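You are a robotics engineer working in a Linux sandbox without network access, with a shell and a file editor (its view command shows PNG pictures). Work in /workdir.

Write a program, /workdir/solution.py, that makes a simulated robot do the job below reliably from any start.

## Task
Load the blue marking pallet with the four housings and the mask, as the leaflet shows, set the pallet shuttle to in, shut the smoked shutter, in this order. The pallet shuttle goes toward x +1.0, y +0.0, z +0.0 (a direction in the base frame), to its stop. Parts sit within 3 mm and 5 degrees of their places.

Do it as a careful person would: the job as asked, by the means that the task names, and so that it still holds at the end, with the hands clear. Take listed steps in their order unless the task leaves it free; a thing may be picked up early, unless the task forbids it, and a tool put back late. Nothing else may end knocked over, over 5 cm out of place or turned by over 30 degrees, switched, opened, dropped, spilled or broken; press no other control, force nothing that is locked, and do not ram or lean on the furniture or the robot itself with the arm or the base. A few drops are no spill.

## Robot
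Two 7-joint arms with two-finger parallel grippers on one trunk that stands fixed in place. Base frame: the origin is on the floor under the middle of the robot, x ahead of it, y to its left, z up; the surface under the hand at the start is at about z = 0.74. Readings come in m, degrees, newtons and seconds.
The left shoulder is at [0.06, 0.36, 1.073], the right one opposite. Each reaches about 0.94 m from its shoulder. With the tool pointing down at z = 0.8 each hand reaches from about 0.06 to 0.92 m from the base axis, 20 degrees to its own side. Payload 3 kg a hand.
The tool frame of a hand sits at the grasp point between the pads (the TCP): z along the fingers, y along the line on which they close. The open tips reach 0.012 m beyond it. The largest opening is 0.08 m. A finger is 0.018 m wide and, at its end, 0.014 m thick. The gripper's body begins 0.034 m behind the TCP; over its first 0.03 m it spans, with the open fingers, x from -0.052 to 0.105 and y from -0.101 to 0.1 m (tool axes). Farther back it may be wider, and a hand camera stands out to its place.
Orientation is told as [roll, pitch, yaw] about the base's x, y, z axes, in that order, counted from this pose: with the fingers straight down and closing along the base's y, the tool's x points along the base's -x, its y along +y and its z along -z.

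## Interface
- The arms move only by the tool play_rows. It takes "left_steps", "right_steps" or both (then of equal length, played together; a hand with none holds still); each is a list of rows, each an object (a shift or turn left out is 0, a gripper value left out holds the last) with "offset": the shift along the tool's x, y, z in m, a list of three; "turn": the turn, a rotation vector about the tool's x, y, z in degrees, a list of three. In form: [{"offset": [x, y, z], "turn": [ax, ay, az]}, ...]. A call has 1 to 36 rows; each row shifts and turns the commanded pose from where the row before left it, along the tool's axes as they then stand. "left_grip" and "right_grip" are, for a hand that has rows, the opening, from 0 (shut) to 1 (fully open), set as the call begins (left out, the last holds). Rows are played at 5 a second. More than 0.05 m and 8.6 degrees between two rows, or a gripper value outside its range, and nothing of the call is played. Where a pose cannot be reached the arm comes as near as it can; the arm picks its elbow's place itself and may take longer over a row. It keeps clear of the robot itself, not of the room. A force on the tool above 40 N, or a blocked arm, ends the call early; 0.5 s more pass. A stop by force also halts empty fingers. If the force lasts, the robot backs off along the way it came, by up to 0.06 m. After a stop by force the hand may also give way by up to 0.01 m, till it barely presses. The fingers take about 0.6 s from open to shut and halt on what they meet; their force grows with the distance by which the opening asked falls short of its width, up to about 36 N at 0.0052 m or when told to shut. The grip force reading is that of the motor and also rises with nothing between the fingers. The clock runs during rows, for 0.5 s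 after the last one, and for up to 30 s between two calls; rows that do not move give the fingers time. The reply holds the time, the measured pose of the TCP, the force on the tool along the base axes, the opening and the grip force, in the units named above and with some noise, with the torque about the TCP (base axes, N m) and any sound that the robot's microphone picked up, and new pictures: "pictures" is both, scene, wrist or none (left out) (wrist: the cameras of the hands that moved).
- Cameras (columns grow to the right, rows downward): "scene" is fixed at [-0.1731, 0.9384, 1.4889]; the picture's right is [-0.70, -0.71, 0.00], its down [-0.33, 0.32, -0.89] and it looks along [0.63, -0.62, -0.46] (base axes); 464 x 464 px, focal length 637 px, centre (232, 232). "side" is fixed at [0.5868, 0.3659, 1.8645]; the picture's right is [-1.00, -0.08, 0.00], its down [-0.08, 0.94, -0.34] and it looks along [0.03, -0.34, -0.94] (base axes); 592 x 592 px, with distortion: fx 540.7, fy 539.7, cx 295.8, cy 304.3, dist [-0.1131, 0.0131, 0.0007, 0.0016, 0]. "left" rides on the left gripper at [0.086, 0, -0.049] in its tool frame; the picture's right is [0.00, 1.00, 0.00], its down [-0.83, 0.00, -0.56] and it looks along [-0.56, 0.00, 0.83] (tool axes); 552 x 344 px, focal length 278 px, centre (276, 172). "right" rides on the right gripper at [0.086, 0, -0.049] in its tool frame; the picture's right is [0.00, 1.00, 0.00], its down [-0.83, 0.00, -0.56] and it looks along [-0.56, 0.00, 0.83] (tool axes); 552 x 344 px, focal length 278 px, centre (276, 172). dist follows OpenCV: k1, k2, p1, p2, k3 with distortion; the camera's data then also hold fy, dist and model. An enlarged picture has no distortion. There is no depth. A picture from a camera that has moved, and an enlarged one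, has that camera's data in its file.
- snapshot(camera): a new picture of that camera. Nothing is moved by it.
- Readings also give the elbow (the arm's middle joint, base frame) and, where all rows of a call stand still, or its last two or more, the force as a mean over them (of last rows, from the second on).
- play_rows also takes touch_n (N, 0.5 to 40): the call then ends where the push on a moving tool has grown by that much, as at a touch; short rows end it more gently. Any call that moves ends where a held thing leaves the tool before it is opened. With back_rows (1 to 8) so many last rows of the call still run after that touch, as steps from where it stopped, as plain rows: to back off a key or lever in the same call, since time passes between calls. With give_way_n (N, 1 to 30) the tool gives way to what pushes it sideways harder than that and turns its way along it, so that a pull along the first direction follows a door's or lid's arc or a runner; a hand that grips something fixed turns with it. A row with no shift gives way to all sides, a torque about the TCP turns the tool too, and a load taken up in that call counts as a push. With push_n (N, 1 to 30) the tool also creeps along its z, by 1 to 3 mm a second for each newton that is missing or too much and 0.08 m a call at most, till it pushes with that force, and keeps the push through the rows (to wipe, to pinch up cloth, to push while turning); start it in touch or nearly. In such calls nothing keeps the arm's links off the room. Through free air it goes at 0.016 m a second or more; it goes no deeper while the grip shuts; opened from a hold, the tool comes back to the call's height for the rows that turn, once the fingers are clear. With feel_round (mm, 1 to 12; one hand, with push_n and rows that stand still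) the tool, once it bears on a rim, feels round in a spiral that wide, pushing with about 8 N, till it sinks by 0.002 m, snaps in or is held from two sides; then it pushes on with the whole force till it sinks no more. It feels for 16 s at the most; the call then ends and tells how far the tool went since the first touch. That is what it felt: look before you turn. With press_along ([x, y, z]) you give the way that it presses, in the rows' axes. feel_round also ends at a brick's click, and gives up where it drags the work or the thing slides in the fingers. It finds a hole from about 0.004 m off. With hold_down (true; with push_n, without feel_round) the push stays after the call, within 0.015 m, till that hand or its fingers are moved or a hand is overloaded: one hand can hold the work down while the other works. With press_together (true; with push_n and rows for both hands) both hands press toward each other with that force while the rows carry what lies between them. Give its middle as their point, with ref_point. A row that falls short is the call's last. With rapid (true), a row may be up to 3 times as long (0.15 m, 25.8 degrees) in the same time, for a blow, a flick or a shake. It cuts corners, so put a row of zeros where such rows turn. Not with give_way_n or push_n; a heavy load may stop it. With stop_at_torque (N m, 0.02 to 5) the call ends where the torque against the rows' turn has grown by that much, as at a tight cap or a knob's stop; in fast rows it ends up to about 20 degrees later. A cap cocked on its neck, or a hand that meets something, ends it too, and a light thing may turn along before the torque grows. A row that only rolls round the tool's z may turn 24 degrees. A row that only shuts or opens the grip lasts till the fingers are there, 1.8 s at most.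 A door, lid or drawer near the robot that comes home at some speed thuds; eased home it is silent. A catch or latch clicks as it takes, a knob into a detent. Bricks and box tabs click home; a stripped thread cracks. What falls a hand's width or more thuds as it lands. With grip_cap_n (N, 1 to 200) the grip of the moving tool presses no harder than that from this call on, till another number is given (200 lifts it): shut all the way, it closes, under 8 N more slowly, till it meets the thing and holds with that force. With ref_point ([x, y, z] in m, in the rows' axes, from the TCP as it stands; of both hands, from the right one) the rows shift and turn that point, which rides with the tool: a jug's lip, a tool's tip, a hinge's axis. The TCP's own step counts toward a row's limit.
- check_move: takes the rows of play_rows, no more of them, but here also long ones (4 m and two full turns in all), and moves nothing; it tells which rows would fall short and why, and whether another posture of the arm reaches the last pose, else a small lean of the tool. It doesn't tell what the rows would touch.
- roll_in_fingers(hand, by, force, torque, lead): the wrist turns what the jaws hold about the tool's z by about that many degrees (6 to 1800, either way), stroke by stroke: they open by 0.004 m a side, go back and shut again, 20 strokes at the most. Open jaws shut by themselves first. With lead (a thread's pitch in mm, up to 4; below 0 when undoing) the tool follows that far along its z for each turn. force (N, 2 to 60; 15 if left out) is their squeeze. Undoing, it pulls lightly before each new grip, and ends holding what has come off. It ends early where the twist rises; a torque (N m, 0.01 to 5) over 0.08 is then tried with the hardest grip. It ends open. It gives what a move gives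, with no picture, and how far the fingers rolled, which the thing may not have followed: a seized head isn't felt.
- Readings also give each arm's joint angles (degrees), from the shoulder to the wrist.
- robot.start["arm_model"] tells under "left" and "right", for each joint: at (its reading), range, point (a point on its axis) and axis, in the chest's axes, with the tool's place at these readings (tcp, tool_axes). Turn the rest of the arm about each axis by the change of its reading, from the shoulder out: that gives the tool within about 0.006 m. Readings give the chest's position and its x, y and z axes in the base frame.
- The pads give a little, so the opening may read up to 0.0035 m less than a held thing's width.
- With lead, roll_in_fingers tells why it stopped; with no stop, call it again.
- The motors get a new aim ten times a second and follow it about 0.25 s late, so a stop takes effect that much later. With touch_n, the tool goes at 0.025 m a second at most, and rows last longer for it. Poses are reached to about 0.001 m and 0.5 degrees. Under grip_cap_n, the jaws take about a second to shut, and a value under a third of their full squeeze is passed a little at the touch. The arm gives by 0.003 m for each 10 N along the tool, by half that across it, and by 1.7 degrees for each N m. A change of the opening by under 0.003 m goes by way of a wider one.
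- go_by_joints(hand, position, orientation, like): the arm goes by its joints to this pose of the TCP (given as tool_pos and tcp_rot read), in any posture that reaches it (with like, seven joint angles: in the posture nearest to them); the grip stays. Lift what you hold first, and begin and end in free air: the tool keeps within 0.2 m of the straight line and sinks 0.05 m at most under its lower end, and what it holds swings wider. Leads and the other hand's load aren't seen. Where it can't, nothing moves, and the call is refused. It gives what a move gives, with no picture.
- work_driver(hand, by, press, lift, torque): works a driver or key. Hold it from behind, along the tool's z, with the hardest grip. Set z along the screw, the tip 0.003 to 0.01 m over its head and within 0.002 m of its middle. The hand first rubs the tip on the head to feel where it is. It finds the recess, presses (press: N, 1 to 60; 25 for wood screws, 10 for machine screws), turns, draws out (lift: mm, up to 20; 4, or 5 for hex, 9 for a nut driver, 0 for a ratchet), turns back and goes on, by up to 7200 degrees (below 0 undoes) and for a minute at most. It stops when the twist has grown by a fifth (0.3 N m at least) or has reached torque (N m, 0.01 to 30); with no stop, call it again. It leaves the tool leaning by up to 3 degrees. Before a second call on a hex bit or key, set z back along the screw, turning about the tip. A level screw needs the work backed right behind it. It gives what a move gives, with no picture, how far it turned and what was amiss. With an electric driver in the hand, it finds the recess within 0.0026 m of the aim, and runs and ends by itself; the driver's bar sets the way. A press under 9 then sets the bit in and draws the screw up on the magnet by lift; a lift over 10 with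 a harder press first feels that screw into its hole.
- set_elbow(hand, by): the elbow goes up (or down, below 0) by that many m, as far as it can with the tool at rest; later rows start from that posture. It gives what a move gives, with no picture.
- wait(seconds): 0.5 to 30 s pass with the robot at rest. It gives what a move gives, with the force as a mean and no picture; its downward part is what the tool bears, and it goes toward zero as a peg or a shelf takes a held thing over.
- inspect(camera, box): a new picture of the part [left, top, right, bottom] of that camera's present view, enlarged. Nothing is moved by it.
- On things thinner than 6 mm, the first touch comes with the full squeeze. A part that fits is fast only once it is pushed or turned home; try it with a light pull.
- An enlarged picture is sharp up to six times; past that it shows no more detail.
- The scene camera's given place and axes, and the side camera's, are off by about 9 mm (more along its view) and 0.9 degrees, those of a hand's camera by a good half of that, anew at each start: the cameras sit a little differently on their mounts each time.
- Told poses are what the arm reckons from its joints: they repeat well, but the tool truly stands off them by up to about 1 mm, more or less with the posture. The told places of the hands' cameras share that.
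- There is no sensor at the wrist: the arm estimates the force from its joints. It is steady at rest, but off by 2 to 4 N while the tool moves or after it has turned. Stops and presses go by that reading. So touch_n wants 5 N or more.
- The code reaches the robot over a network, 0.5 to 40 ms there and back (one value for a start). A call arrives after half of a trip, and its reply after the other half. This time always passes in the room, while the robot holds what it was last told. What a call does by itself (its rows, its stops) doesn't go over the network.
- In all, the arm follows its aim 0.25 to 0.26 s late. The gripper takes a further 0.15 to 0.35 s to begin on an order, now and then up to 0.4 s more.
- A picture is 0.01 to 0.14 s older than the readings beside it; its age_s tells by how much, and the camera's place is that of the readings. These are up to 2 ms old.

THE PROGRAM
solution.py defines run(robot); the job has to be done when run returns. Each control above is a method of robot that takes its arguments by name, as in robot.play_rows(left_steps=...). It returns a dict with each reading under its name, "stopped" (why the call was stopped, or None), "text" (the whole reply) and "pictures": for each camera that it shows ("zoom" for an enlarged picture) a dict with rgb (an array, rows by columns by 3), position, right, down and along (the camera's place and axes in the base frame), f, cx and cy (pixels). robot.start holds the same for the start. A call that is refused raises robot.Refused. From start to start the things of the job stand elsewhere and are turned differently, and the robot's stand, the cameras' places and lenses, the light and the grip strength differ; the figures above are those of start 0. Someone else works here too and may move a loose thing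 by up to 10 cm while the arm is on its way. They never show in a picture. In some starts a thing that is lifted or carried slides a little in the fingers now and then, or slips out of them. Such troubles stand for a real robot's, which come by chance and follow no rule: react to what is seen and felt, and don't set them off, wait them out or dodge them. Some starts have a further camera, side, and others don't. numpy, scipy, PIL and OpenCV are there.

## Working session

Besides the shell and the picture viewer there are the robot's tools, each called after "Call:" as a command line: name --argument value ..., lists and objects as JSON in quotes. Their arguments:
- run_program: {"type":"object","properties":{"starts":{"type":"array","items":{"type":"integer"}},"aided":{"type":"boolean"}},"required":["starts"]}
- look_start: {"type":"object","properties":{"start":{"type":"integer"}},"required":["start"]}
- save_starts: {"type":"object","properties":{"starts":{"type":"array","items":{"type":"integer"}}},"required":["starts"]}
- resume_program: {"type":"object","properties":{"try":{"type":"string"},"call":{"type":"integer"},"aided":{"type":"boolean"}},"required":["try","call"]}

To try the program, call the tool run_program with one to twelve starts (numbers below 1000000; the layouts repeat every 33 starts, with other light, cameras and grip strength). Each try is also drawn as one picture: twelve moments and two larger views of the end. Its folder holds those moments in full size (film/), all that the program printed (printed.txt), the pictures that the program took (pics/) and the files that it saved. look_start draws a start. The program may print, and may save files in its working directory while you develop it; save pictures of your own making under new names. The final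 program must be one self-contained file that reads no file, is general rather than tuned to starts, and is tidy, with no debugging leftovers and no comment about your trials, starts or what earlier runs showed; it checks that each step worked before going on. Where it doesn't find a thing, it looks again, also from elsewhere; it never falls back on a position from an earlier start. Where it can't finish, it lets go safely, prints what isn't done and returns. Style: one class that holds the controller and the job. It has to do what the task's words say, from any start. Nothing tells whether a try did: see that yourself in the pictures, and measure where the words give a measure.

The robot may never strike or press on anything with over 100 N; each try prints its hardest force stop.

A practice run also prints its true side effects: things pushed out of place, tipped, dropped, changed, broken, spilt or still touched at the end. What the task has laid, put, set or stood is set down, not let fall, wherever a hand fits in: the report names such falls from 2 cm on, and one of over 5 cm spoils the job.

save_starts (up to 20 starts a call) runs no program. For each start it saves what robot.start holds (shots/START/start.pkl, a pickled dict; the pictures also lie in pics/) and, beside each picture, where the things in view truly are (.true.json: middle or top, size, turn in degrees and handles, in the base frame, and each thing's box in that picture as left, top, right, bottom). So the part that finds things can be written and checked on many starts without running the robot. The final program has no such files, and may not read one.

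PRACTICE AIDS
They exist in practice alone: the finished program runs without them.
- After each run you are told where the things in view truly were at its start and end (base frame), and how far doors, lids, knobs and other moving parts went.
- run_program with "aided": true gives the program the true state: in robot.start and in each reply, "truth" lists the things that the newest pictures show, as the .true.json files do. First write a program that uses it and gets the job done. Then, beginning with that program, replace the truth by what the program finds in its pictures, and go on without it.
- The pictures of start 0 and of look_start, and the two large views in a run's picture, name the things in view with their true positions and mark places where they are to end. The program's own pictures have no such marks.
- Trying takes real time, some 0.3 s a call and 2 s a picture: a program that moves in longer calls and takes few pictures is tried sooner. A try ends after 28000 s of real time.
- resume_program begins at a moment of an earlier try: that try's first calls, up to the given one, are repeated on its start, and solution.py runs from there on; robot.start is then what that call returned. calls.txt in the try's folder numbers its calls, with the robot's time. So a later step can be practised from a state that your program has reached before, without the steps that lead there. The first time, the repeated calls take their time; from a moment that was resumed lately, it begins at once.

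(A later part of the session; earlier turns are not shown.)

```bash
cd /workdir && cat build.sh && wc -l src/* && cat src/00_head.py src/10_geom.py src/20_motion.py
```

```text
#!/bin/bash
# usage: build.sh devscript
cd /workdir/src
cat [0-8][0-9]_*.py > ../core.py
cat ../core.py dev_common.py $1 > ../solution.py
python3 -m py_compile ../solution.py
  121 src/00_head.py
  171 src/10_geom.py
  220 src/20_motion.py
  204 src/30_vision.py
   50 src/40_station.py
   73 src/50_parts.py
  140 src/55_search.py
  181 src/60_plan.py
  127 src/70_handle.py
   73 src/75_slide.py
   52 src/80_job.py
   10 src/dev_collect.py
   33 src/dev_common.py
   58 src/dev_drops.py
   21 src/dev_elbow.py
   28 src/dev_fumble.py
    7 src/dev_job.py
   28 src/dev_load.py
 1597 total
"""Load the marking pallet, run the shuttle in and shut the smoked shutter.

The job is done by the hand cameras alone.  Edge models of the pallet and the parts
are fitted to their pictures; the pallet also serves to calibrate the camera mounts.
Grasps and paths are checked against box models of the hand and of the station.

Conventions
    pose    4 x 4 matrix, in the base frame unless said otherwise, in metres
    stance  tool pose as (x, y, z, yaw, tilt, lean), with the angles in degrees: the jaws close
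            along a line that is turned by yaw and rises by lean, and tilt turns the hand
            about that line (below 0 its camera goes down)
    box     4 x 4 matrix that maps the cube [-1, 1]^3 onto the box
The drawings below give boxes as (x0, x1, y0, y1, z0, z1) in millimetres.
"""
import itertools
from functools import partial
from types import SimpleNamespace

import cv2
import numpy as np
from numpy.linalg import inv, norm
from scipy.optimize import least_squares
from scipy.spatial.transform import Rotation

MM = 0.001
TABLE_Z = 0.74
SIDES = {"right": -1, "left": 1}
NO_BOXES = np.empty((0, 4, 4))
CORNERS = np.array(list(itertools.product((-1, 1), repeat=3)))
BOX_TURNS = np.round(Rotation.create_group("O").as_matrix())
BOTH_WAYS = [np.eye(4), np.diag([-1, -1, 1, 1])]
PLAN_STEP = 2 * MM

# The leaflet, with the pallet's label toward the robot: order and pocket (y, in mm).
POCKETS = {"red": 48, "silver": 17, "black": -17, "gold": -48}

# The station, from the middle of the pallet's top face with the shuttle out.
PALLET_TOP = 40 * MM
POCKET_DEPTH = 9 * MM
PIN_TOP = 25 * MM
PALLET = [(-32, 32, -80, 80, -14, 0), (-3, 3, 68, 74, 0, 25), (-3, 3, -74, -68, 0, 25)]
SHUTTLE = [(-146, -124, -11, 11, -14, 15), (-146, -43, -7, 7, -21, -13), (-44, 44, -94, 94, -24, -7)]
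SHUTTER = [(98, 132, -14, 14, 133, 151)]
FRAME = [(-103, 272, -123, 123, -40, -32), (-65, 140, 44, 56, -32, -23), (-65, 140, -56, -44, -32, -23),
         (130, 268, -112, 112, -32, 160), (145, 255, -66, 66, 160, 235)]

# The parts, with the axes that they have on the pallet.
HOUSING = [(-20, 20, -12, 12, -11, 11)]
BEVEL = 0.17
MASK = [(-20, 20, -6, 6, 2, 23), (-27, 27, -79, 79, 0, 2)]

# The leaflet on its stand: width and length in mm, slope in degrees.
LEAFLET_WIDTH, LEAFLET_LENGTH, LEAFLET_SLOPE = 426, 305, 62

# The hand in the tool frame, with some room to spare: body, block, camera, its strut, wrist.
HAND = [(-30, 30, -106, 106, -102, -31), (-57, -30, -22, 22, -90, -35), (64, 109, -19, 19, -72, -28),
        (30, 75, -12, 12, -105, -55), (-52, 52, -52, 52, -300, -102), (-80, 80, -90, 90, -175, -115)]
FINGER_TIP = 12 * MM
FINGER_HALF_WIDTH = 9.5 * MM
FULL_OPENING = 80 * MM

# The arm.
SHOULDER = np.array([0.06, 0.36, 1.073])
UPPER_ARM, FOREARM = 0.327, 0.393
WRIST_BEHIND_TOOL = 0.207
WRIST_OFF_AXIS = 0.088
ARM_RADIUS = 0.07
LONGEST_ARM = 0.714
SHORTEST_ARM = 0.228
LEAST_BEND = -15
ROLL_RANGE = (-195, 105)
SAFE_Z = 1.10
READY = (0.62, 0.36, 1.14, 0, 0, 0)
REST, REST_JOINTS = (0.36, 0.52, 1.12, 0, 0, 0), [0, -40, 0, 147, 0, 73, 0]

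# Handling.
HOVER = 40 * MM
LEAST_ROOM = 2 * MM
TOUCH = 7.0
TILTS = (0, -10, 10, -20, 20, -32, 32, 45)
TILTS_ON_TABLE = (-20, 45)
SIDESTEPS = np.array([(-20, 0), (0, 45), (0, -45), (0, 80), (0, -80), (-50, 0)]) * MM
HOLE_MATCH = 0.27

# Styles of grasp: how far off the middle and how much less deep (as shares), and how far askew (degrees).
SQUARE_GRASP = [(0, 0, 0)]
AWKWARD_GRASPS = [(-0.6, 0, 0), (0.6, 0, 0), (0, 0.35, 0), (-0.7, 0.3, 0), (0.7, 0.3, 0)]
SKEW_GRASPS = [(0, shallow, skew) for shallow in (0, 0.35) for skew in (-15, 15, -30, 30, 45)]

# Stances of the left hand to look from, counted from the pallet; the right hand mirrors them.
LOOKOUTS = [(-0.13, 0.20, 0.33, 0, 0), (-0.13, 0.05, 0.22, 0, 0), (0.0, 0.13, 0.23, -90, 0),
            (0.0, 0.26, 0.32, 0, 14), (-0.10, 0.38, 0.32, 0, 0)]
PALLET_VIEWS = [(-0.02, 0, 0.11, 0, 0), (-0.04, 0.03, 0.11, -90, 0), (-0.04, 0, 0.11, 0, -22),
                (-0.06, 0.02, 0.13, -45, 0), (-0.05, 0, 0.15, 0, 0)]
CABIN_VIEW = (-0.02, 0, 0.16, 0, -50)


class MarkingJob:
    """The controller and the job.  A step that fails raises RuntimeError with the reason."""

    def __init__(self, robot):
        self.robot = robot
        self.reading = robot.start
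        self.aim = {hand: self.tool(hand) for hand in SIDES}
        self.mount = {}
        for hand in SIDES:
            picture = robot.start["pictures"][hand]
            axes = np.column_stack([picture["right"], picture["down"], picture["along"]])
            self.mount[hand] = inv(self.tool(hand)) @ self.pose(picture["position"], axes)
        self.calibrated = set()
        self.station = None
        self.leaflet = NO_BOXES
        self.first_views = {}
        self.mishaps = []
        self.chance = np.random.default_rng(0)
        self.shuttle = self.make_slider("shuttle", SHUTTLE, (-135, 0, 7), (195, 0, 0), (-15, -20, -25))
        self.shutter = self.make_slider("shutter", SHUTTER, (107, 0, 143), (0, 0, -85), (-40, -45, -50))
        self.held = dict.fromkeys(SIDES)
        self.pallet = self.make_pallet()
        self.parts = [self.make_housing(name) for name in POCKETS] + [self.make_mask()]

    # ------------------------------------------------------------------ geometry

    @staticmethod
    def pose(place=(0, 0, 0), axes=np.eye(3)):
        pose = np.eye(4)
        pose[:3, :3], pose[:3, 3] = axes, place
        return pose

    @staticmethod
    def turn(x=0.0, y=0.0, z=0.0):
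        """Rotation by these degrees about x, then y, then z."""
        return Rotation.from_euler("xyz", [x, y, z], degrees=True).as_matrix()

    @staticmethod
    def apply(pose, points):
        return np.asarray(points) @ pose[:3, :3].T + pose[:3, 3]

    @classmethod
    def nudged(cls, pose, change, axes=np.eye(3)):
        """The pose shifted by change[:3] and turned on the spot by change[3:] (radians)."""
        spin = Rotation.from_rotvec(axes @ change[3:]).as_matrix()
        return cls.pose(pose[:3, 3] + axes @ change[:3], spin @ pose[:3, :3])

    @staticmethod
    def slant(pose):
        """By how many degrees a pose is off the upright."""
        return np.degrees(np.arccos(np.clip(pose[2, 2], -1, 1)))

    @classmethod
    def boxes(cls, drawing):
        spans = np.reshape(drawing, (-1, 3, 2)) * MM
        return np.array([cls.pose(span.mean(1), np.diag(np.ptp(span, axis=1) / 2)) for span in spans])

    @staticmethod
    def clearance(moving, fixed):
        """Least gap between two sets of boxes, along their faces' normals."""
        def gaps(first, second):
            halves = norm(first[:, :3, :3], axis=1)
            normals = (first[:, :3, :3] / halves[:, None]).transpose(0, 2, 1)
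            spans = np.tensordot(normals, second[:, :3], axes=(2, 1))
            apart = np.abs(spans[..., 3] - normals @ first[:, :3, 3:])
            return (apart - np.abs(spans[..., :3]).sum(3) - halves[..., None]).max(1)
        moving = moving.reshape(-1, 4, 4)
        return np.maximum(gaps(moving, fixed), gaps(fixed, moving).T).min()

    @staticmethod
    def stance_poses(stances):
        stances = np.atleast_2d(stances)
        poses = np.tile(np.eye(4), (len(stances), 1, 1))
        angles = stances[:, [4, 5, 3]] + [180, 0, 0]
        poses[:, :3, :3] = Rotation.from_euler("yxz", angles, degrees=True).as_matrix()
        poses[:, :3, 3] = stances[:, :3]
        return poses

    @classmethod
    def stance(cls, hand, pose):
        """The stance of a tool pose, with the yaw counted as the wrist can turn to it."""
        yaw = np.degrees(np.arctan2(-pose[0, 1], pose[1, 1]))
        lean = np.degrees(np.arctan2(pose[2, 1], np.hypot(pose[0, 1], pose[1, 1])))
        fingers = pose[:3, 2] @ cls.turn(x=lean, z=yaw)
        middle = cls.bearing(hand, pose[:3, 3]) + SIDES[hand] * np.mean(ROLL_RANGE)
        yaw = middle + (yaw - middle + 180) % 360 - 180
        return np.array([*pose[:3, 3], yaw, np.degrees(np.arctan2(-fingers[0], -fingers[2])), lean])

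    @classmethod
    def stance_at(cls, hand, hold, place):
        """The stance that brings a part, held in this way, to a place."""
        return cls.stance(hand, place @ inv(hold))

    @staticmethod
    def bearing(hand, places):
        return np.degrees(np.arctan2(places[..., 1] - SIDES[hand] * SHOULDER[1], places[..., 0] - SHOULDER[0]))

    @staticmethod
    def raised(stance, height):
        return stance + [0, 0, height, 0, 0, 0]

    @staticmethod
    def sweep(path, step, degrees):
        """Stances along a path, no further apart than the given step and turn."""
        stances = [np.asarray(path[0], float)]
        for goal in path[1:]:
            change = goal - stances[-1]
            count = int(np.ceil(max(norm(change[:3]) / step, norm(change[3:]) / degrees) - 1e-6))
            stances += list(np.linspace(stances[-1], goal, count + 1)[1:])
        return np.array(stances)

    # ------------------------------------------------------------------ models

    @staticmethod
    def lines(pairs, spacing):
        """Edge samples (point and direction) along straight edges given in mm."""
        samples = []
        for start, end in np.array(pairs, float):
            length = norm(end - start)
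            for share in np.linspace(1.5 / length, 1 - 1.5 / length, max(2, round(length / spacing))):
                samples.append([(start + share * (end - start)) * MM, (end - start) / length])
        return samples

    @classmethod
    def rectangle(cls, x, y, z, half_x, half_y, spacing):
        corners = [(x + i * half_x, y + j * half_y, z) for i, j in ((1, 1), (-1, 1), (-1, -1), (1, -1))]
        return cls.lines([(corners[k - 1], corners[k]) for k in range(4)], spacing)

    @staticmethod
    def circle(x, y, z, radius):
        return [[np.array([x + radius * np.cos(a), y + radius * np.sin(a), z]) * MM, [-np.sin(a), np.cos(a), 0]]
                for a in np.arange(8) * np.pi / 4]

    @classmethod
    def box_edges(cls, span, spacing):
        x0, x1, y0, y1, z0, z1 = span
        rims = [cls.rectangle((x0 + x1) / 2, (y0 + y1) / 2, z, (x1 - x0) / 2, (y1 - y0) / 2, spacing)
                for z in (z0, z1)]
        return rims[0] + rims[1] + cls.lines([((x, y, z0), (x, y, z1)) for x in (x0, x1) for y in (y0, y1)], spacing)

    def make_pallet(self):
        edges = self.rectangle(0, 0, 0, 32, 80, 4) + self.rectangle(-27, 0, 0.4, 3.1, 30.1, 4)
        for y in POCKETS.values():
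            edges += self.rectangle(0, y, 0, 20.5, 12.5, 3)
        return SimpleNamespace(name="pallet", colour="blue", boxes=self.boxes(PALLET),
                               edges=np.array(edges), outline=(70 * MM, 164 * MM), pose=None)

    def make_housing(self, colour):
        seat = self.pose([0, POCKETS[colour] * MM, HOUSING[0][5] * MM - POCKET_DEPTH])
        bevelled = HOUSING[0] - BEVEL * np.sign(HOUSING[0])
        edges = self.box_edges(bevelled, 2.5) + self.circle(15, 0, 11, 2) + self.circle(-15, 0, 11, 2)
        return SimpleNamespace(name=colour + " housing", colour=colour, boxes=self.boxes(HOUSING),
                               edges=np.array(edges), outline=(40 * MM, 24 * MM), yaw_doubt=90,
                               topple=180, holes=SimpleNamespace(boxes=self.boxes(HOUSING), edges=np.array(edges[-16:])),
                               foot=HOUSING[0][4] * MM, face=HOUSING[0][5] * MM, bite=10.5 * MM,
                               seat=seat, entry=POCKET_DEPTH, pose=None, may_have_fallen=False)

    def make_mask(self):
        edges = self.rectangle(0, 0, 2, 27, 79, 4) + self.circle(0, 71, 2, 4) + self.circle(0, -71, 2, 4)
        for y in POCKETS.values():
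            edges += self.rectangle(0, y, 2, 11, 8, 3)
        height = 2 * HOUSING[0][5] * MM - POCKET_DEPTH
        return SimpleNamespace(name="mask", colour="grey", boxes=self.boxes(MASK),
                               edges=np.array(edges), outline=(54 * MM, 158 * MM), yaw_doubt=8,
                               topple=30, holes=None,
                               foot=0.0, face=MASK[1][5] * MM, bite=16 * MM,
                               seat=self.pose([0, 0, height]), entry=PIN_TOP - height, pose=None, may_have_fallen=False)

    def make_slider(self, name, drawing, hold, travel, tilts):
        """A thing on runners, with its handle (the first box), where to hold that, and how to lean for it."""
        return SimpleNamespace(name=name, boxes=self.boxes(drawing), edges=np.array(self.box_edges(drawing[0], 2.5)),
                               hold=np.array(hold) * MM, travel=np.array(travel) * MM, tilts=tilts, shift=np.zeros(3))

    def finger_boxes(self, opening):
        gap = opening / MM / 2
        finger = [(-9.5, 9.5, gap, gap + 14.5, -8, 12), (-11, 11, gap, gap + 26, -34, -8)]
        return self.boxes(finger + [(x0, x1, -y1, -y0, z0, z1) for x0, x1, y0, y1, z0, z1 in finger])

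    def station_boxes(self):
        """The frame, the shuttle and the shutter's handle as they now stand."""
        sliders = [self.pose(slider.shift) @ slider.boxes for slider in (self.shuttle, self.shutter)]
        return self.station @ np.concatenate([self.boxes(FRAME), *sliders])

    def things_boxes(self, without=None):
        """The pallet and the parts that lie at known places."""
        things = [thing for thing in [self.pallet] + self.parts if thing.pose is not None and thing is not without]
        return np.concatenate([thing.pose @ thing.boxes for thing in things] + [NO_BOXES])

    def scenery(self, without=None):
        """All that is known to stand on the table."""
        return np.concatenate([self.station_boxes(), self.things_boxes(without), self.leaflet])

    def obstacles(self, without=None):
        table = self.pose([0, 0, TABLE_Z]) @ self.boxes([(0, 2000, -1000, 1000, -500, 0)])
        return np.concatenate([table, self.scenery(without)])
    # ------------------------------------------------------------------ motion

    def tool(self, hand):
        """The measured pose of the tool."""
        axes = self.turn(*self.reading[hand + "_tcp_rot"]) @ self.turn(y=180)
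        return self.pose(self.reading[hand + "_tool_pos"], axes)

    def here(self, hand):
        """The stance that the hand was last told to take."""
        return self.stance(hand, self.aim[hand])

    def gap(self, hand):
        return self.reading[hand + "_finger_gap"]

    def holding(self, hand):
        """Whether the jaws stand as wide as what they have taken."""
        return self.held[hand] is not None and abs(self.gap(hand) - self.held[hand].width + MM) < 4 * MM

    def mishap(self, stance, reason):
        """The error for something that has failed at a stance, which later plans are to shun."""
        self.mishaps.append(stance)
        return RuntimeError(reason)

    def rows(self, hand, path, step, degrees):
        """The rows that lead along a path, and the pose at the end of each."""
        poses = list(self.stance_poses(self.sweep([self.here(hand), *path], step, degrees)))
        poses = poses[1:] or poses
        changes = [inv(before) @ after for before, after in zip([self.aim[hand]] + poses, poses)]
        rows = [{"offset": change[:3, 3].tolist(),
                 "turn": Rotation.from_matrix(change[:3, :3]).as_rotvec(degrees=True).tolist()}
                for change in changes]
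        return rows, poses

    def move(self, hand, *path, step=0.035, touch=None):
        """Follow a path of stances.  With touch (N), tell whether a contact ended the move."""
        rows, poses = self.rows(hand, path, step, 7.5)
        options = {} if touch is None else {"touch_n": touch}
        rows, poses = rows + [{}], poses + poses[-1:]
        for first in range(0, len(rows), 36):
            before, self.aim[hand] = self.aim[hand], poses[first:first + 36][-1]
            self.reading = self.robot.play_rows(**{hand + "_steps": rows[first:first + 36]}, **options)
            stopped = self.reading["stopped"]
            if stopped and "as much as was asked" in stopped:
                self.aim[hand] = self.pose(self.halt(hand, before, poses[first:first + 36]), self.aim[hand][:3, :3])
                return True
            if not stopped and self.astray(hand):
                self.reading = self.robot.wait(seconds=1.0)
                stopped = self.astray(hand) and f"the {hand} hand fell short of its aim"
            if stopped:
                self.aim[hand] = self.tool(hand)
            if self.held[hand] and not self.holding(hand):
                raise RuntimeError(f"the {self.held[hand].part.name} slipped out of the fingers")
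            if stopped:
                raise self.mishap(path[-1], stopped)
        return False

    def halt(self, hand, start, poses):
        """The point of a path at which the hand has come to rest."""
        places = self.sweep([pose[:3, 3] for pose in [start, *poses]], 0.1 * MM, 1)
        return places[norm(places - self.tool(hand)[:3, 3], axis=1).argmin()]

    def astray(self, hand):
        miss = inv(self.aim[hand]) @ self.tool(hand)
        return norm(miss[:3, 3]) > 8 * MM or Rotation.from_matrix(miss[:3, :3]).magnitude() > np.radians(3)

    def settle(self, hand, stance):
        """Bring the measured stance onto the given one.

        The arm ignores changes of under a millimetre, so each correction comes with a hop.
        """
        for _ in range(4):
            miss = stance - self.stance(hand, self.tool(hand))
            if norm(miss[:2]) < 0.17 * MM and abs(miss[2]) < MM and norm(miss[3:]) < 0.25:
                return
            aim = self.here(hand) + miss
            self.move(hand, self.raised(aim, 4 * MM), aim, step=4 * MM)

    def grip(self, hand, opening):
        """Set the jaws and wait until they are at rest."""
        self.reading = self.robot.play_rows(**{hand + "_steps": [{}] * 3,
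                                               hand + "_grip": float(min(opening / FULL_OPENING, 1.0))})
        for _ in range(4):
            before = self.gap(hand)
            self.reading = self.robot.wait(seconds=0.5)
            if abs(self.gap(hand) - before) < 0.3 * MM:
                break

    # ------------------------------------------------------------------ paths

    def arm_lines(self, hand, stances):
        """For each stance, the line from the shoulder to the wrist."""
        poses = self.stance_poses(stances)
        axes = poses[:, :3, 2]
        behind = poses[:, :3, 3] - WRIST_BEHIND_TOOL * axes - SHOULDER * [1, SIDES[hand], 1]
        across = behind - axes * (behind * axes).sum(1, keepdims=True)
        return behind - WRIST_OFF_AXIS * across / norm(across, axis=1, keepdims=True)

    def stretch(self, hand, stances):
        return norm(self.arm_lines(hand, stances), axis=1)

    def arm_box(self, hand, stance):
        """A box about the wrist and the forearm; the elbow lies above it."""
        line = self.arm_lines(hand, stance)[0]
        along = line / norm(line)
        level = np.cross([0, 0, 1], along)
        axes = np.column_stack([along, level / norm(level), np.cross(along, level / norm(level))])
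        middle = SHOULDER * [1, SIDES[hand], 1] + line - along * (0.15 - ARM_RADIUS)
        return self.pose(middle, axes * [0.15, ARM_RADIUS + 0.03, ARM_RADIUS])

    def bend(self, hand, stances):
        """For each stance, by how many degrees the tool dips against the forearm."""
        lines, axes = self.arm_lines(hand, stances), self.stance_poses(stances)[:, :3, 2]
        stretch = norm(lines, axis=1)
        forearm = (np.arcsin(lines[:, 2] / stretch)
                   - np.arccos((FOREARM ** 2 + stretch ** 2 - UPPER_ARM ** 2) / (2 * FOREARM * stretch)))
        outward = (axes[:, :2] * lines[:, :2]).sum(1) / norm(lines[:, :2], axis=1)
        return np.degrees(forearm - np.arctan2(axes[:, 2], outward))

    def reaches(self, hand, stances):
        stances = np.atleast_2d(stances)
        roll = SIDES[hand] * (stances[:, 3] - self.bearing(hand, stances))
        lines = self.arm_lines(hand, stances)
        on_the_way_down = np.maximum(lines, [-np.inf, -np.inf, 0])
        return (SHORTEST_ARM < norm(on_the_way_down, axis=1).min() and norm(lines, axis=1).max() < LONGEST_ARM
                and ROLL_RANGE[0] < roll.min() and roll.max() < ROLL_RANGE[1]
                and self.bend(hand, stances).min() > LEAST_BEND)

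    def can_follow(self, hand, path):
        """Whether the robot itself finds a path within its reach."""
        self.take_turn(hand)
        rows, _ = self.rows(hand, path, 0.2, 40)
        text = self.robot.check_move(**{hand + "_steps": rows[:36]})["text"]
        if "would fall short" in text: self.dbg('CANNOT', hand, np.array(path) * [1000, 1000, 1000, 1, 1, 1], text[:600])
        return "would fall short" not in text

    def room(self, path, boxes, obstacles):
        """The least clearance along a path of boxes that are given in the tool frame."""
        return self.clearance(self.stance_poses(self.sweep(path, 0.012, 6))[:, None] @ boxes, obstacles)

    def route(self, hand, start, goal, boxes, obstacles):
        """The shortest roomy path among: straight, over the top, and round by the station's front; or None."""
        margin = np.clip(min(self.room([stance], boxes, obstacles) for stance in (start, goal)) - MM, MM, 12 * MM)
        paths = []
        for height, front in itertools.product((0, 0.82, 0.86, 0.92, 1.0, SAFE_Z), (np.inf, -0.03, -0.11)):
            above = [self.raised(stance, max(0, height - stance[2])) for stance in (start, goal)]
            first, last = (np.minimum(stance, [self.station[0, 3] + front] + [np.inf] * 5) for stance in above)
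            bends = [first, [*last[:2], first[2], *last[3:]], [*first[:3], *last[3:]], [*last[:3], *first[3:]]]
            paths += [np.array([start, above[0], first, bend, last, above[1], goal]) for bend in bends]
        best, best_room = None, 3 * MM
        for path in sorted(paths, key=lambda path: norm(np.diff(path, axis=0)[:, :3], axis=1).sum()):
            room = self.room(path, boxes, obstacles) if self.reaches(hand, self.sweep(path[1:], 0.03, 15)) else 0
            if room > margin:
                return path[1:]
            if room > best_room:
                best, best_room = path[1:], room
        return best

    def escape(self, start, boxes, obstacles):
        """The short way up and aside that gains the most room."""
        ways = [start + np.pad([(0, 0, 0), (0, 0, rise), (x, y, rise), (x, y, HOVER)], ((0, 0), (0, 3)))
                for x, y in [(0, 0), *SIDESTEPS] for rise in (15 * MM, 0)]
        return max(ways, key=lambda way: round(3 * self.room(way, boxes, obstacles)
                                               + min(self.room(way[-1:], boxes, obstacles), 12 * MM), 3))

    def follow_route(self, hand, goal):
        """Go to a stance by a clear path, with whatever the hand holds."""
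        held, self.aim[hand] = self.held[hand], self.tool(hand)
        load = held.hold @ held.part.boxes if held else NO_BOXES
        boxes = np.concatenate([self.boxes(HAND), self.finger_boxes(self.gap(hand)), load])
        path = self.route(hand, self.here(hand), goal, boxes, self.obstacles())
        if path is None:
            self.move(hand, *self.escape(self.here(hand), boxes, self.obstacles()), step=5 * MM, touch=2 * TOUCH)
            path = self.route(hand, self.here(hand), goal, boxes, self.obstacles())
        if path is None:
            raise self.mishap(goal, f"there is no clear path for the {hand} hand")
        self.move(hand, *path, step=0.025 if held else 0.035)

    def untwist(self, hand):
        """Swing the shoulder back, high above the table."""
        self.follow_route(hand, self.mirrored(hand, READY))
        self.dbg('UNTWIST', hand, self.reading[hand + "_joint angles"])
        self.reading = self.robot.go_by_joints(hand=hand, position=self.mirrored(hand, REST)[:3].tolist(),
                                               orientation=[0, 0, 0], like=REST_JOINTS)
        self.dbg('UNTWISTED', hand, self.reading[hand + "_joint angles"], self.reading['stopped'])

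    def travel(self, hand, goal):
        """Go to a stance, and keep the arm from winding toward its joints' limits."""
        if abs(self.reading[hand + "_joint angles"][0]) > 110 and not self.held[hand]:
            self.untwist(hand)
        self.follow_route(hand, goal)
        if abs(self.reading[hand + "_joint angles"][2]) > 20:
            self.reading = self.robot.set_elbow(hand=hand, by=0.3)
        self.aim[hand] = self.tool(hand)

    @staticmethod
    def mirrored(hand, stance):
        """A stance of the left hand, as this hand takes it."""
        return np.array(stance) * [1, SIDES[hand], 1, SIDES[hand], 1, SIDES[hand]]

    def at_rest(self, hand):
        return norm((self.here(hand) - self.mirrored(hand, REST))[:3]) < 0.01

    def park(self, hand):
        if not self.at_rest(hand):
            self.travel(hand, self.mirrored(hand, REST))

    def take_turn(self, hand):
        """Get the other arm out of the way, and this one ready."""
        self.park("right" if hand == "left" else "left")
        if hand not in self.calibrated:
            self.calibrate(hand)

    def go_to_view(self, hand, view):
        """Go to a stance to look from, drawn toward the shoulder as far as the arm needs."""
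        stance = self.mirrored(hand, [*view, 0]) + [*self.station[:3, 3], 0, 0, 0]
        toward = SHOULDER[:2] * [1, SIDES[hand]] - stance[:2]
        while self.stretch(hand, stance)[0] > LONGEST_ARM - 0.02:
            stance[:2] += 0.005 * toward / norm(toward)
        self.travel(hand, stance)
```

```bash
cd /workdir && cat src/70_handle.py src/75_slide.py src/80_job.py
```

```text
    # ------------------------------------------------------------------ picking and putting

    def back_out(self, hand, way):
        """Go on along a way out, from wherever on it the hand has stopped."""
        stances = self.sweep(way, 5 * MM, 5)
        self.move(hand, *stances[norm((stances - self.here(hand))[:, :3], axis=1).argmin():], step=10 * MM)

    def pick(self, visit):
        """Look at the part from just above, take it and lift it."""
        grasp = visit.grasp
        hand, part = grasp.hand, grasp.part
        self.take_turn(hand)
        self.travel(hand, visit.stance + visit.bare[-1])
        self.grip(hand, visit.opening)
        pose, support = self.locate(hand, part, part.pose, [5 * MM, 5 * MM, 0, 0, 0, 8], [3 * MM, 3 * MM, MM, 1, 1, 5])
        if support < 0.4:
            raise self.mishap(visit.stance, f"the {part.name} is not where it was seen")
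        part.pose, part.may_have_fallen = pose, True
        stance = self.stance_at(hand, grasp.hold, pose)
        self.move(hand, *(stance + visit.bare[::-1]), step=5 * MM, touch=TOUCH)
        if self.tool(hand)[2, 3] > stance[2] + 2 * MM:
            self.back_out(hand, stance + visit.bare)
            raise self.mishap(visit.stance, f"the fingers met something on the way to the {part.name}")
        self.grip(hand, 0)
        grasp.width = np.clip(self.gap(hand) + MM, grasp.least_width, grasp.width)
        self.held[hand] = grasp
        if not self.holding(hand):
            self.held[hand] = None
            self.grip(hand, visit.opening)
            self.move(hand, *(stance + visit.bare), step=10 * MM)
            raise self.mishap(visit.stance, f"the fingers did not get the {part.name}")
        offset = self.apply(inv(self.tool(hand)), pose[:3, 3])
        grasp.hold = self.pose([offset[0], 0, offset[2]], grasp.hold[:3, :3])
        part.pose = None
        self.dbg('picked', self.gap(hand) * 1000, self.tool(hand)[:3, 3] * 1000)
        self.move(hand, *(stance + visit.laden), step=10 * MM)

    def sight(self, hand):
        """See in one picture where the pallet is and how the part sits in the fingers."""
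        grasp = self.held[hand]
        part, tool = grasp.part, self.tool(hand)
        pose = tool @ grasp.hold
        view = self.look(hand, np.concatenate([self.surround(part, pose, 10 * MM),
                                               self.surround(self.pallet, self.pallet.pose, 3 * MM)]))
        pose, support = self.track(view, part, pose, [MM, 0.5 * MM, 0.4 * MM, 0.5, 0.5, 0.5],
                                   [5 * MM, 0, 6 * MM, 0, 16, 0], self.things_boxes(), tool[:3, :3])
        d = inv(tool) @ pose; self.dbg('   hold change', (d[:3, 3] - grasp.hold[:3, 3]) * 1000, Rotation.from_matrix(d[:3, :3] @ grasp.hold[:3, :3].T).as_rotvec(degrees=True), support)
        if support > 0.5:
            grasp.hold = inv(tool) @ pose
        others = np.concatenate([self.things_boxes(without=self.pallet), pose @ part.boxes])
        pose, support = self.track(view, self.pallet, self.pallet.pose, [MM, MM, 0.3 * MM, 0.05, 0.05, 0.5],
                                   [10 * MM, 3 * MM, 0, 0, 0, 2], others)
        if support > 0.5:
            self.move_pallet(pose)

    def lower(self, hand, stance):
        """Sink till the load bears, and on for as long as it gives; tell how far above the stance that ends."""
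        height = np.inf
        while stance[2] + 1.5 * MM < self.tool(hand)[2, 3] < height - 0.7 * MM:
            height = self.tool(hand)[2, 3]
            self.move(hand, self.raised(self.here(hand), stance[2] - height - 4 * MM), step=2 * MM, touch=TOUCH)
            self.dbg('   lower', (self.tool(hand)[:3, 3] - stance[:3]) * 1000, self.reading[hand + '_force'], bool(self.reading['stopped']))
        return self.tool(hand)[2, 3] - stance[2]

    def put(self, visit):
        """Carry the part over, set it down and let go."""
        grasp = visit.grasp
        hand, part = grasp.hand, grasp.part
        self.travel(hand, visit.stance + visit.laden[-1])
        seat = inv(self.pallet.pose) @ visit.place
        for shift in np.array([(0, 0), (0, 0), (0, 0.7), (0, -0.7), (0.7, 0), (-0.7, 0), (0, 1.4), (0, -1.4)]) * MM:
            if visit.entry:
                self.sight(hand)
            place = self.pallet.pose @ seat
            stance = self.stance_at(hand, grasp.hold, place) + [*shift, 0, 0, 0, 0]
            self.move(hand, *(stance + visit.laden[::-1]), step=5 * MM, touch=TOUCH)
            if visit.entry:
                self.settle(hand, stance + visit.laden[0])
            if self.lower(hand, stance) < (2 * MM if visit.entry else 10 * MM):
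                break
            self.back_out(hand, [stance, *(stance + visit.laden)])
        else:
            raise self.mishap(visit.stance, f"the {part.name} does not go into its place")
        self.grip(hand, visit.opening)
        self.held[hand], part.pose = None, place
        self.move(hand, *(stance + visit.bare), step=10 * MM)
        if visit.entry:
            self.check_seat(hand, part)

    def check_seat(self, hand, part):
        """Make sure that a part that has been let go sits in its place, the right way up."""
        view = self.look(hand, self.surround(part, part.pose, 8 * MM))
        pose, support = self.fit(view, part, part.pose, [MM, MM, MM, 1, 1, 1], self.things_boxes(without=part))
        self.dbg('   shows', part.name, (pose[:3, 3] - part.pose[:3, 3]) * 1000, support, part.holes and self.hole_mark(view, part, pose))
        if support < 0.5 or not self.near(pose, part.pose) or (part.holes and self.hole_mark(view, part, pose) < 0):
            part.pose = None
            raise RuntimeError(f"the {part.name} does not seem to sit in its place")

    @staticmethod
    def near(pose, other):
        """Whether two poses agree, with a half turn about the upright counting as none."""
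        between = inv(other) @ pose
        turned = np.abs(between[:3, :3] - np.diag([between[0, 0]] * 2 + [1])).max()
        return norm(between[:3, 3]) < 2.5 * MM and turned < 0.06

    def seated(self, part):
        return part.pose is not None and self.near(part.pose, self.pallet.pose @ part.seat)

    def move_pallet(self, pose):
        """Note a new pose of the pallet, with the parts on it and the shuttle under it."""
        for part in filter(self.seated, self.parts):
            part.pose = pose @ inv(self.pallet.pose) @ part.pose
        self.pallet.pose = pose
        self.shuttle.shift = np.array([pose[0, 3] - self.station[0, 3], 0, 0])

    def empty_hands(self):
        """Set down what is still held, and open the fingers that have lost their part."""
        for hand in SIDES:
            put = self.holding(hand) and self.plan_aside(self.held[hand])
            if put:
                self.put(put)
            elif self.holding(hand):  # no spot is in reach: let it down onto what is below
                self.move(hand, self.raised(self.here(hand), TABLE_Z - self.here(hand)[2]), step=3 * MM, touch=TOUCH)
            if self.held[hand]:
                self.grip(hand, self.held[hand].width + 8 * MM)
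                self.held[hand] = None

    # ------------------------------------------------------------------ shuttle and shutter

    def shift_slider(self, slider, shift):
        """Note that a slider has moved, with all that rides on it."""
        if slider is self.shuttle:
            self.move_pallet(self.pose(shift - slider.shift) @ self.pallet.pose)
        slider.shift = shift

    def plan_slide(self, slider):
        """The hand, the stance at the handle, the opening, and the ways in and out for a slide to the stop."""
        opening, shift = 2 * slider.boxes[0, 1, 1] + 16 * MM, slider.shift
        now = self.obstacles()
        self.shift_slider(slider, slider.travel)
        then = self.obstacles()
        self.shift_slider(slider, shift)
        plans = []
        for hand, tilt in itertools.product(SIDES, slider.tilts):
            start, end = (np.array([*(self.station[:3, 3] + slider.hold + at), 0, tilt, 0])
                          for at in (shift, slider.travel))
            way_in, in_mark = self.way_out(hand, start, 0.0, opening, now)
            way_out, out_mark = self.way_out(hand, end, 0.0, opening, then)
            if way_in is not None and way_out is not None:
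                mark = min(in_mark, out_mark) - self.stretch(hand, end)[0] / 0.02 - self.strain(hand, start)
                plans.append(SimpleNamespace(hand=hand, stance=start, end=end, opening=opening,
                                             way_in=way_in, way_out=way_out, mark=mark))
        for plan in sorted(plans, key=lambda plan: -plan.mark):
            if self.can_follow(plan.hand, [plan.stance + plan.way_in[-1], plan.stance, plan.end]):
                return plan
        raise RuntimeError(f"no hand can work the {slider.name}")

    def sight_slider(self, hand, slider):
        """Note where the camera shows a slider along its runners, if it makes it out."""
        self.go_to_view(hand, CABIN_VIEW)
        way = slider.travel / norm(slider.travel)
        if slider is self.shuttle:
            thing, pose, others = self.pallet, self.pallet.pose, self.things_boxes(without=self.pallet)
        else:
            thing, pose, others = slider, self.station @ self.pose(slider.shift), NO_BOXES
        view = self.look(hand, self.surround(thing, pose, 20 * MM))
        found, support = self.track(view, thing, pose, [*(np.abs(way) * 2 * MM + 0.5 * MM), 0.3, 0.3, 0.3],
                                    [*(np.abs(way) * 15 * MM), 0, 0, 0], others)
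        self.dbg('   slider seen', slider.name, (found[:3, 3] - pose[:3, 3]) * 1000, support)
        if support > 0.5:
            self.shift_slider(slider, slider.shift + way * (way @ (found[:3, 3] - pose[:3, 3])))

    def slide(self, slider):
        """Take a slider by its handle and ease it to its stop; tell whether it stays there."""
        plan = self.plan_slide(slider)
        hand, way = plan.hand, np.pad(slider.travel / norm(slider.travel), (0, 3))
        self.travel(hand, plan.stance + plan.way_in[-1])
        self.grip(hand, plan.opening)
        if self.move(hand, *(plan.stance + plan.way_in[::-1]), step=5 * MM, touch=TOUCH):
            self.back_out(hand, plan.stance + plan.way_in)
            raise self.mishap(plan.stance, f"the fingers met something on the way to the {slider.name}")
        self.grip(hand, 0)
        stopped = False
        try:
            if abs(self.gap(hand) - 2 * slider.boxes[0, 1, 1]) < 4 * MM:
                stopped = (self.move(hand, plan.end - 6 * MM * way, step=5 * MM, touch=2 * TOUCH)
                           or self.move(hand, plan.end + 10 * MM * way, step=1.5 * MM, touch=1.5 * TOUCH))
        finally:
            short = (plan.end - self.stance(hand, self.tool(hand))) @ way
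            self.dbg('slid', slider.name, hand, stopped, short * 1000, self.gap(hand) * 1000, self.reading[hand + '_force'])
            at_stop = stopped and short < 5 * MM
            self.grip(hand, plan.opening)
            self.shift_slider(slider, slider.travel - (0 if at_stop else max(short, 0)) * way[:3])
        if at_stop:
            self.move(hand, *(self.here(hand) + plan.way_out), step=10 * MM)
        self.sight_slider(hand, slider)
        if not at_stop or (slider.travel - slider.shift) @ way[:3] > 3 * MM:
            raise self.mishap(plan.stance, f"the {slider.name} has not come to its stop")
        return True

    # ------------------------------------------------------------------ the job

    def load(self, part):
        """Make one transfer of a part toward its place on the pallet; tell whether it sits there now."""
        self.find(part)
        if not self.seated(part):
            pick, put = self.plan(part)
            in_doubt = self.slant(part.pose) > 40 or self.slant(put.place) > 3 or pick.grasp.skew != 0
            self.dbg('plan', part.name, pick.grasp.hand, pick.stance * [1000, 1000, 1000, 1, 1, 1], put.stance * [1000, 1000, 1000, 1, 1, 1], put.entry, 'slant', self.slant(part.pose), self.slant(put.place))
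            self.pick(pick)
            self.put(put)
            part.may_have_fallen = in_doubt
        return self.seated(part)

    def persist(self, step, tries):
        """Repeat a step until it says that it is done.  After a mishap, begin with empty hands and a fresh look."""
        shaken = False
        for _ in range(tries):
            try:
                if shaken:
                    self.empty_hands()
                    self.forget_loose_parts()
                    shaken = False
                if step():
                    return True
            except (RuntimeError, self.robot.Refused) as mishap:
                self.dbg('TROUBLE', mishap)
                print(f"Mishap: {mishap}.")
                shaken = True
        return False

    def withdraw(self):
        """Leave the hands empty and clear of everything."""
        self.empty_hands()
        for hand in SIDES:
            self.park(hand)
        return True

    def do(self):
        steps = [("find the station", self.find_station, 1)]
        steps += [(f"load the {part.name}", partial(self.load, part), 12) for part in self.parts]
        steps += [("set the shuttle to in", partial(self.slide, self.shuttle), 6),
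                  ("shut the shutter", partial(self.slide, self.shutter), 6)]
        while steps and self.persist(*steps[0][1:]):
            steps.pop(0)
        if self.station is not None and not self.persist(self.withdraw, 3):
            steps.append(("take the hands away",))
        if steps:
            print(f"Not done: {', '.join(step[0] for step in steps)}.")
        else:
            print("Done: the pallet is loaded, the shuttle is in and the shutter is shut.")
```

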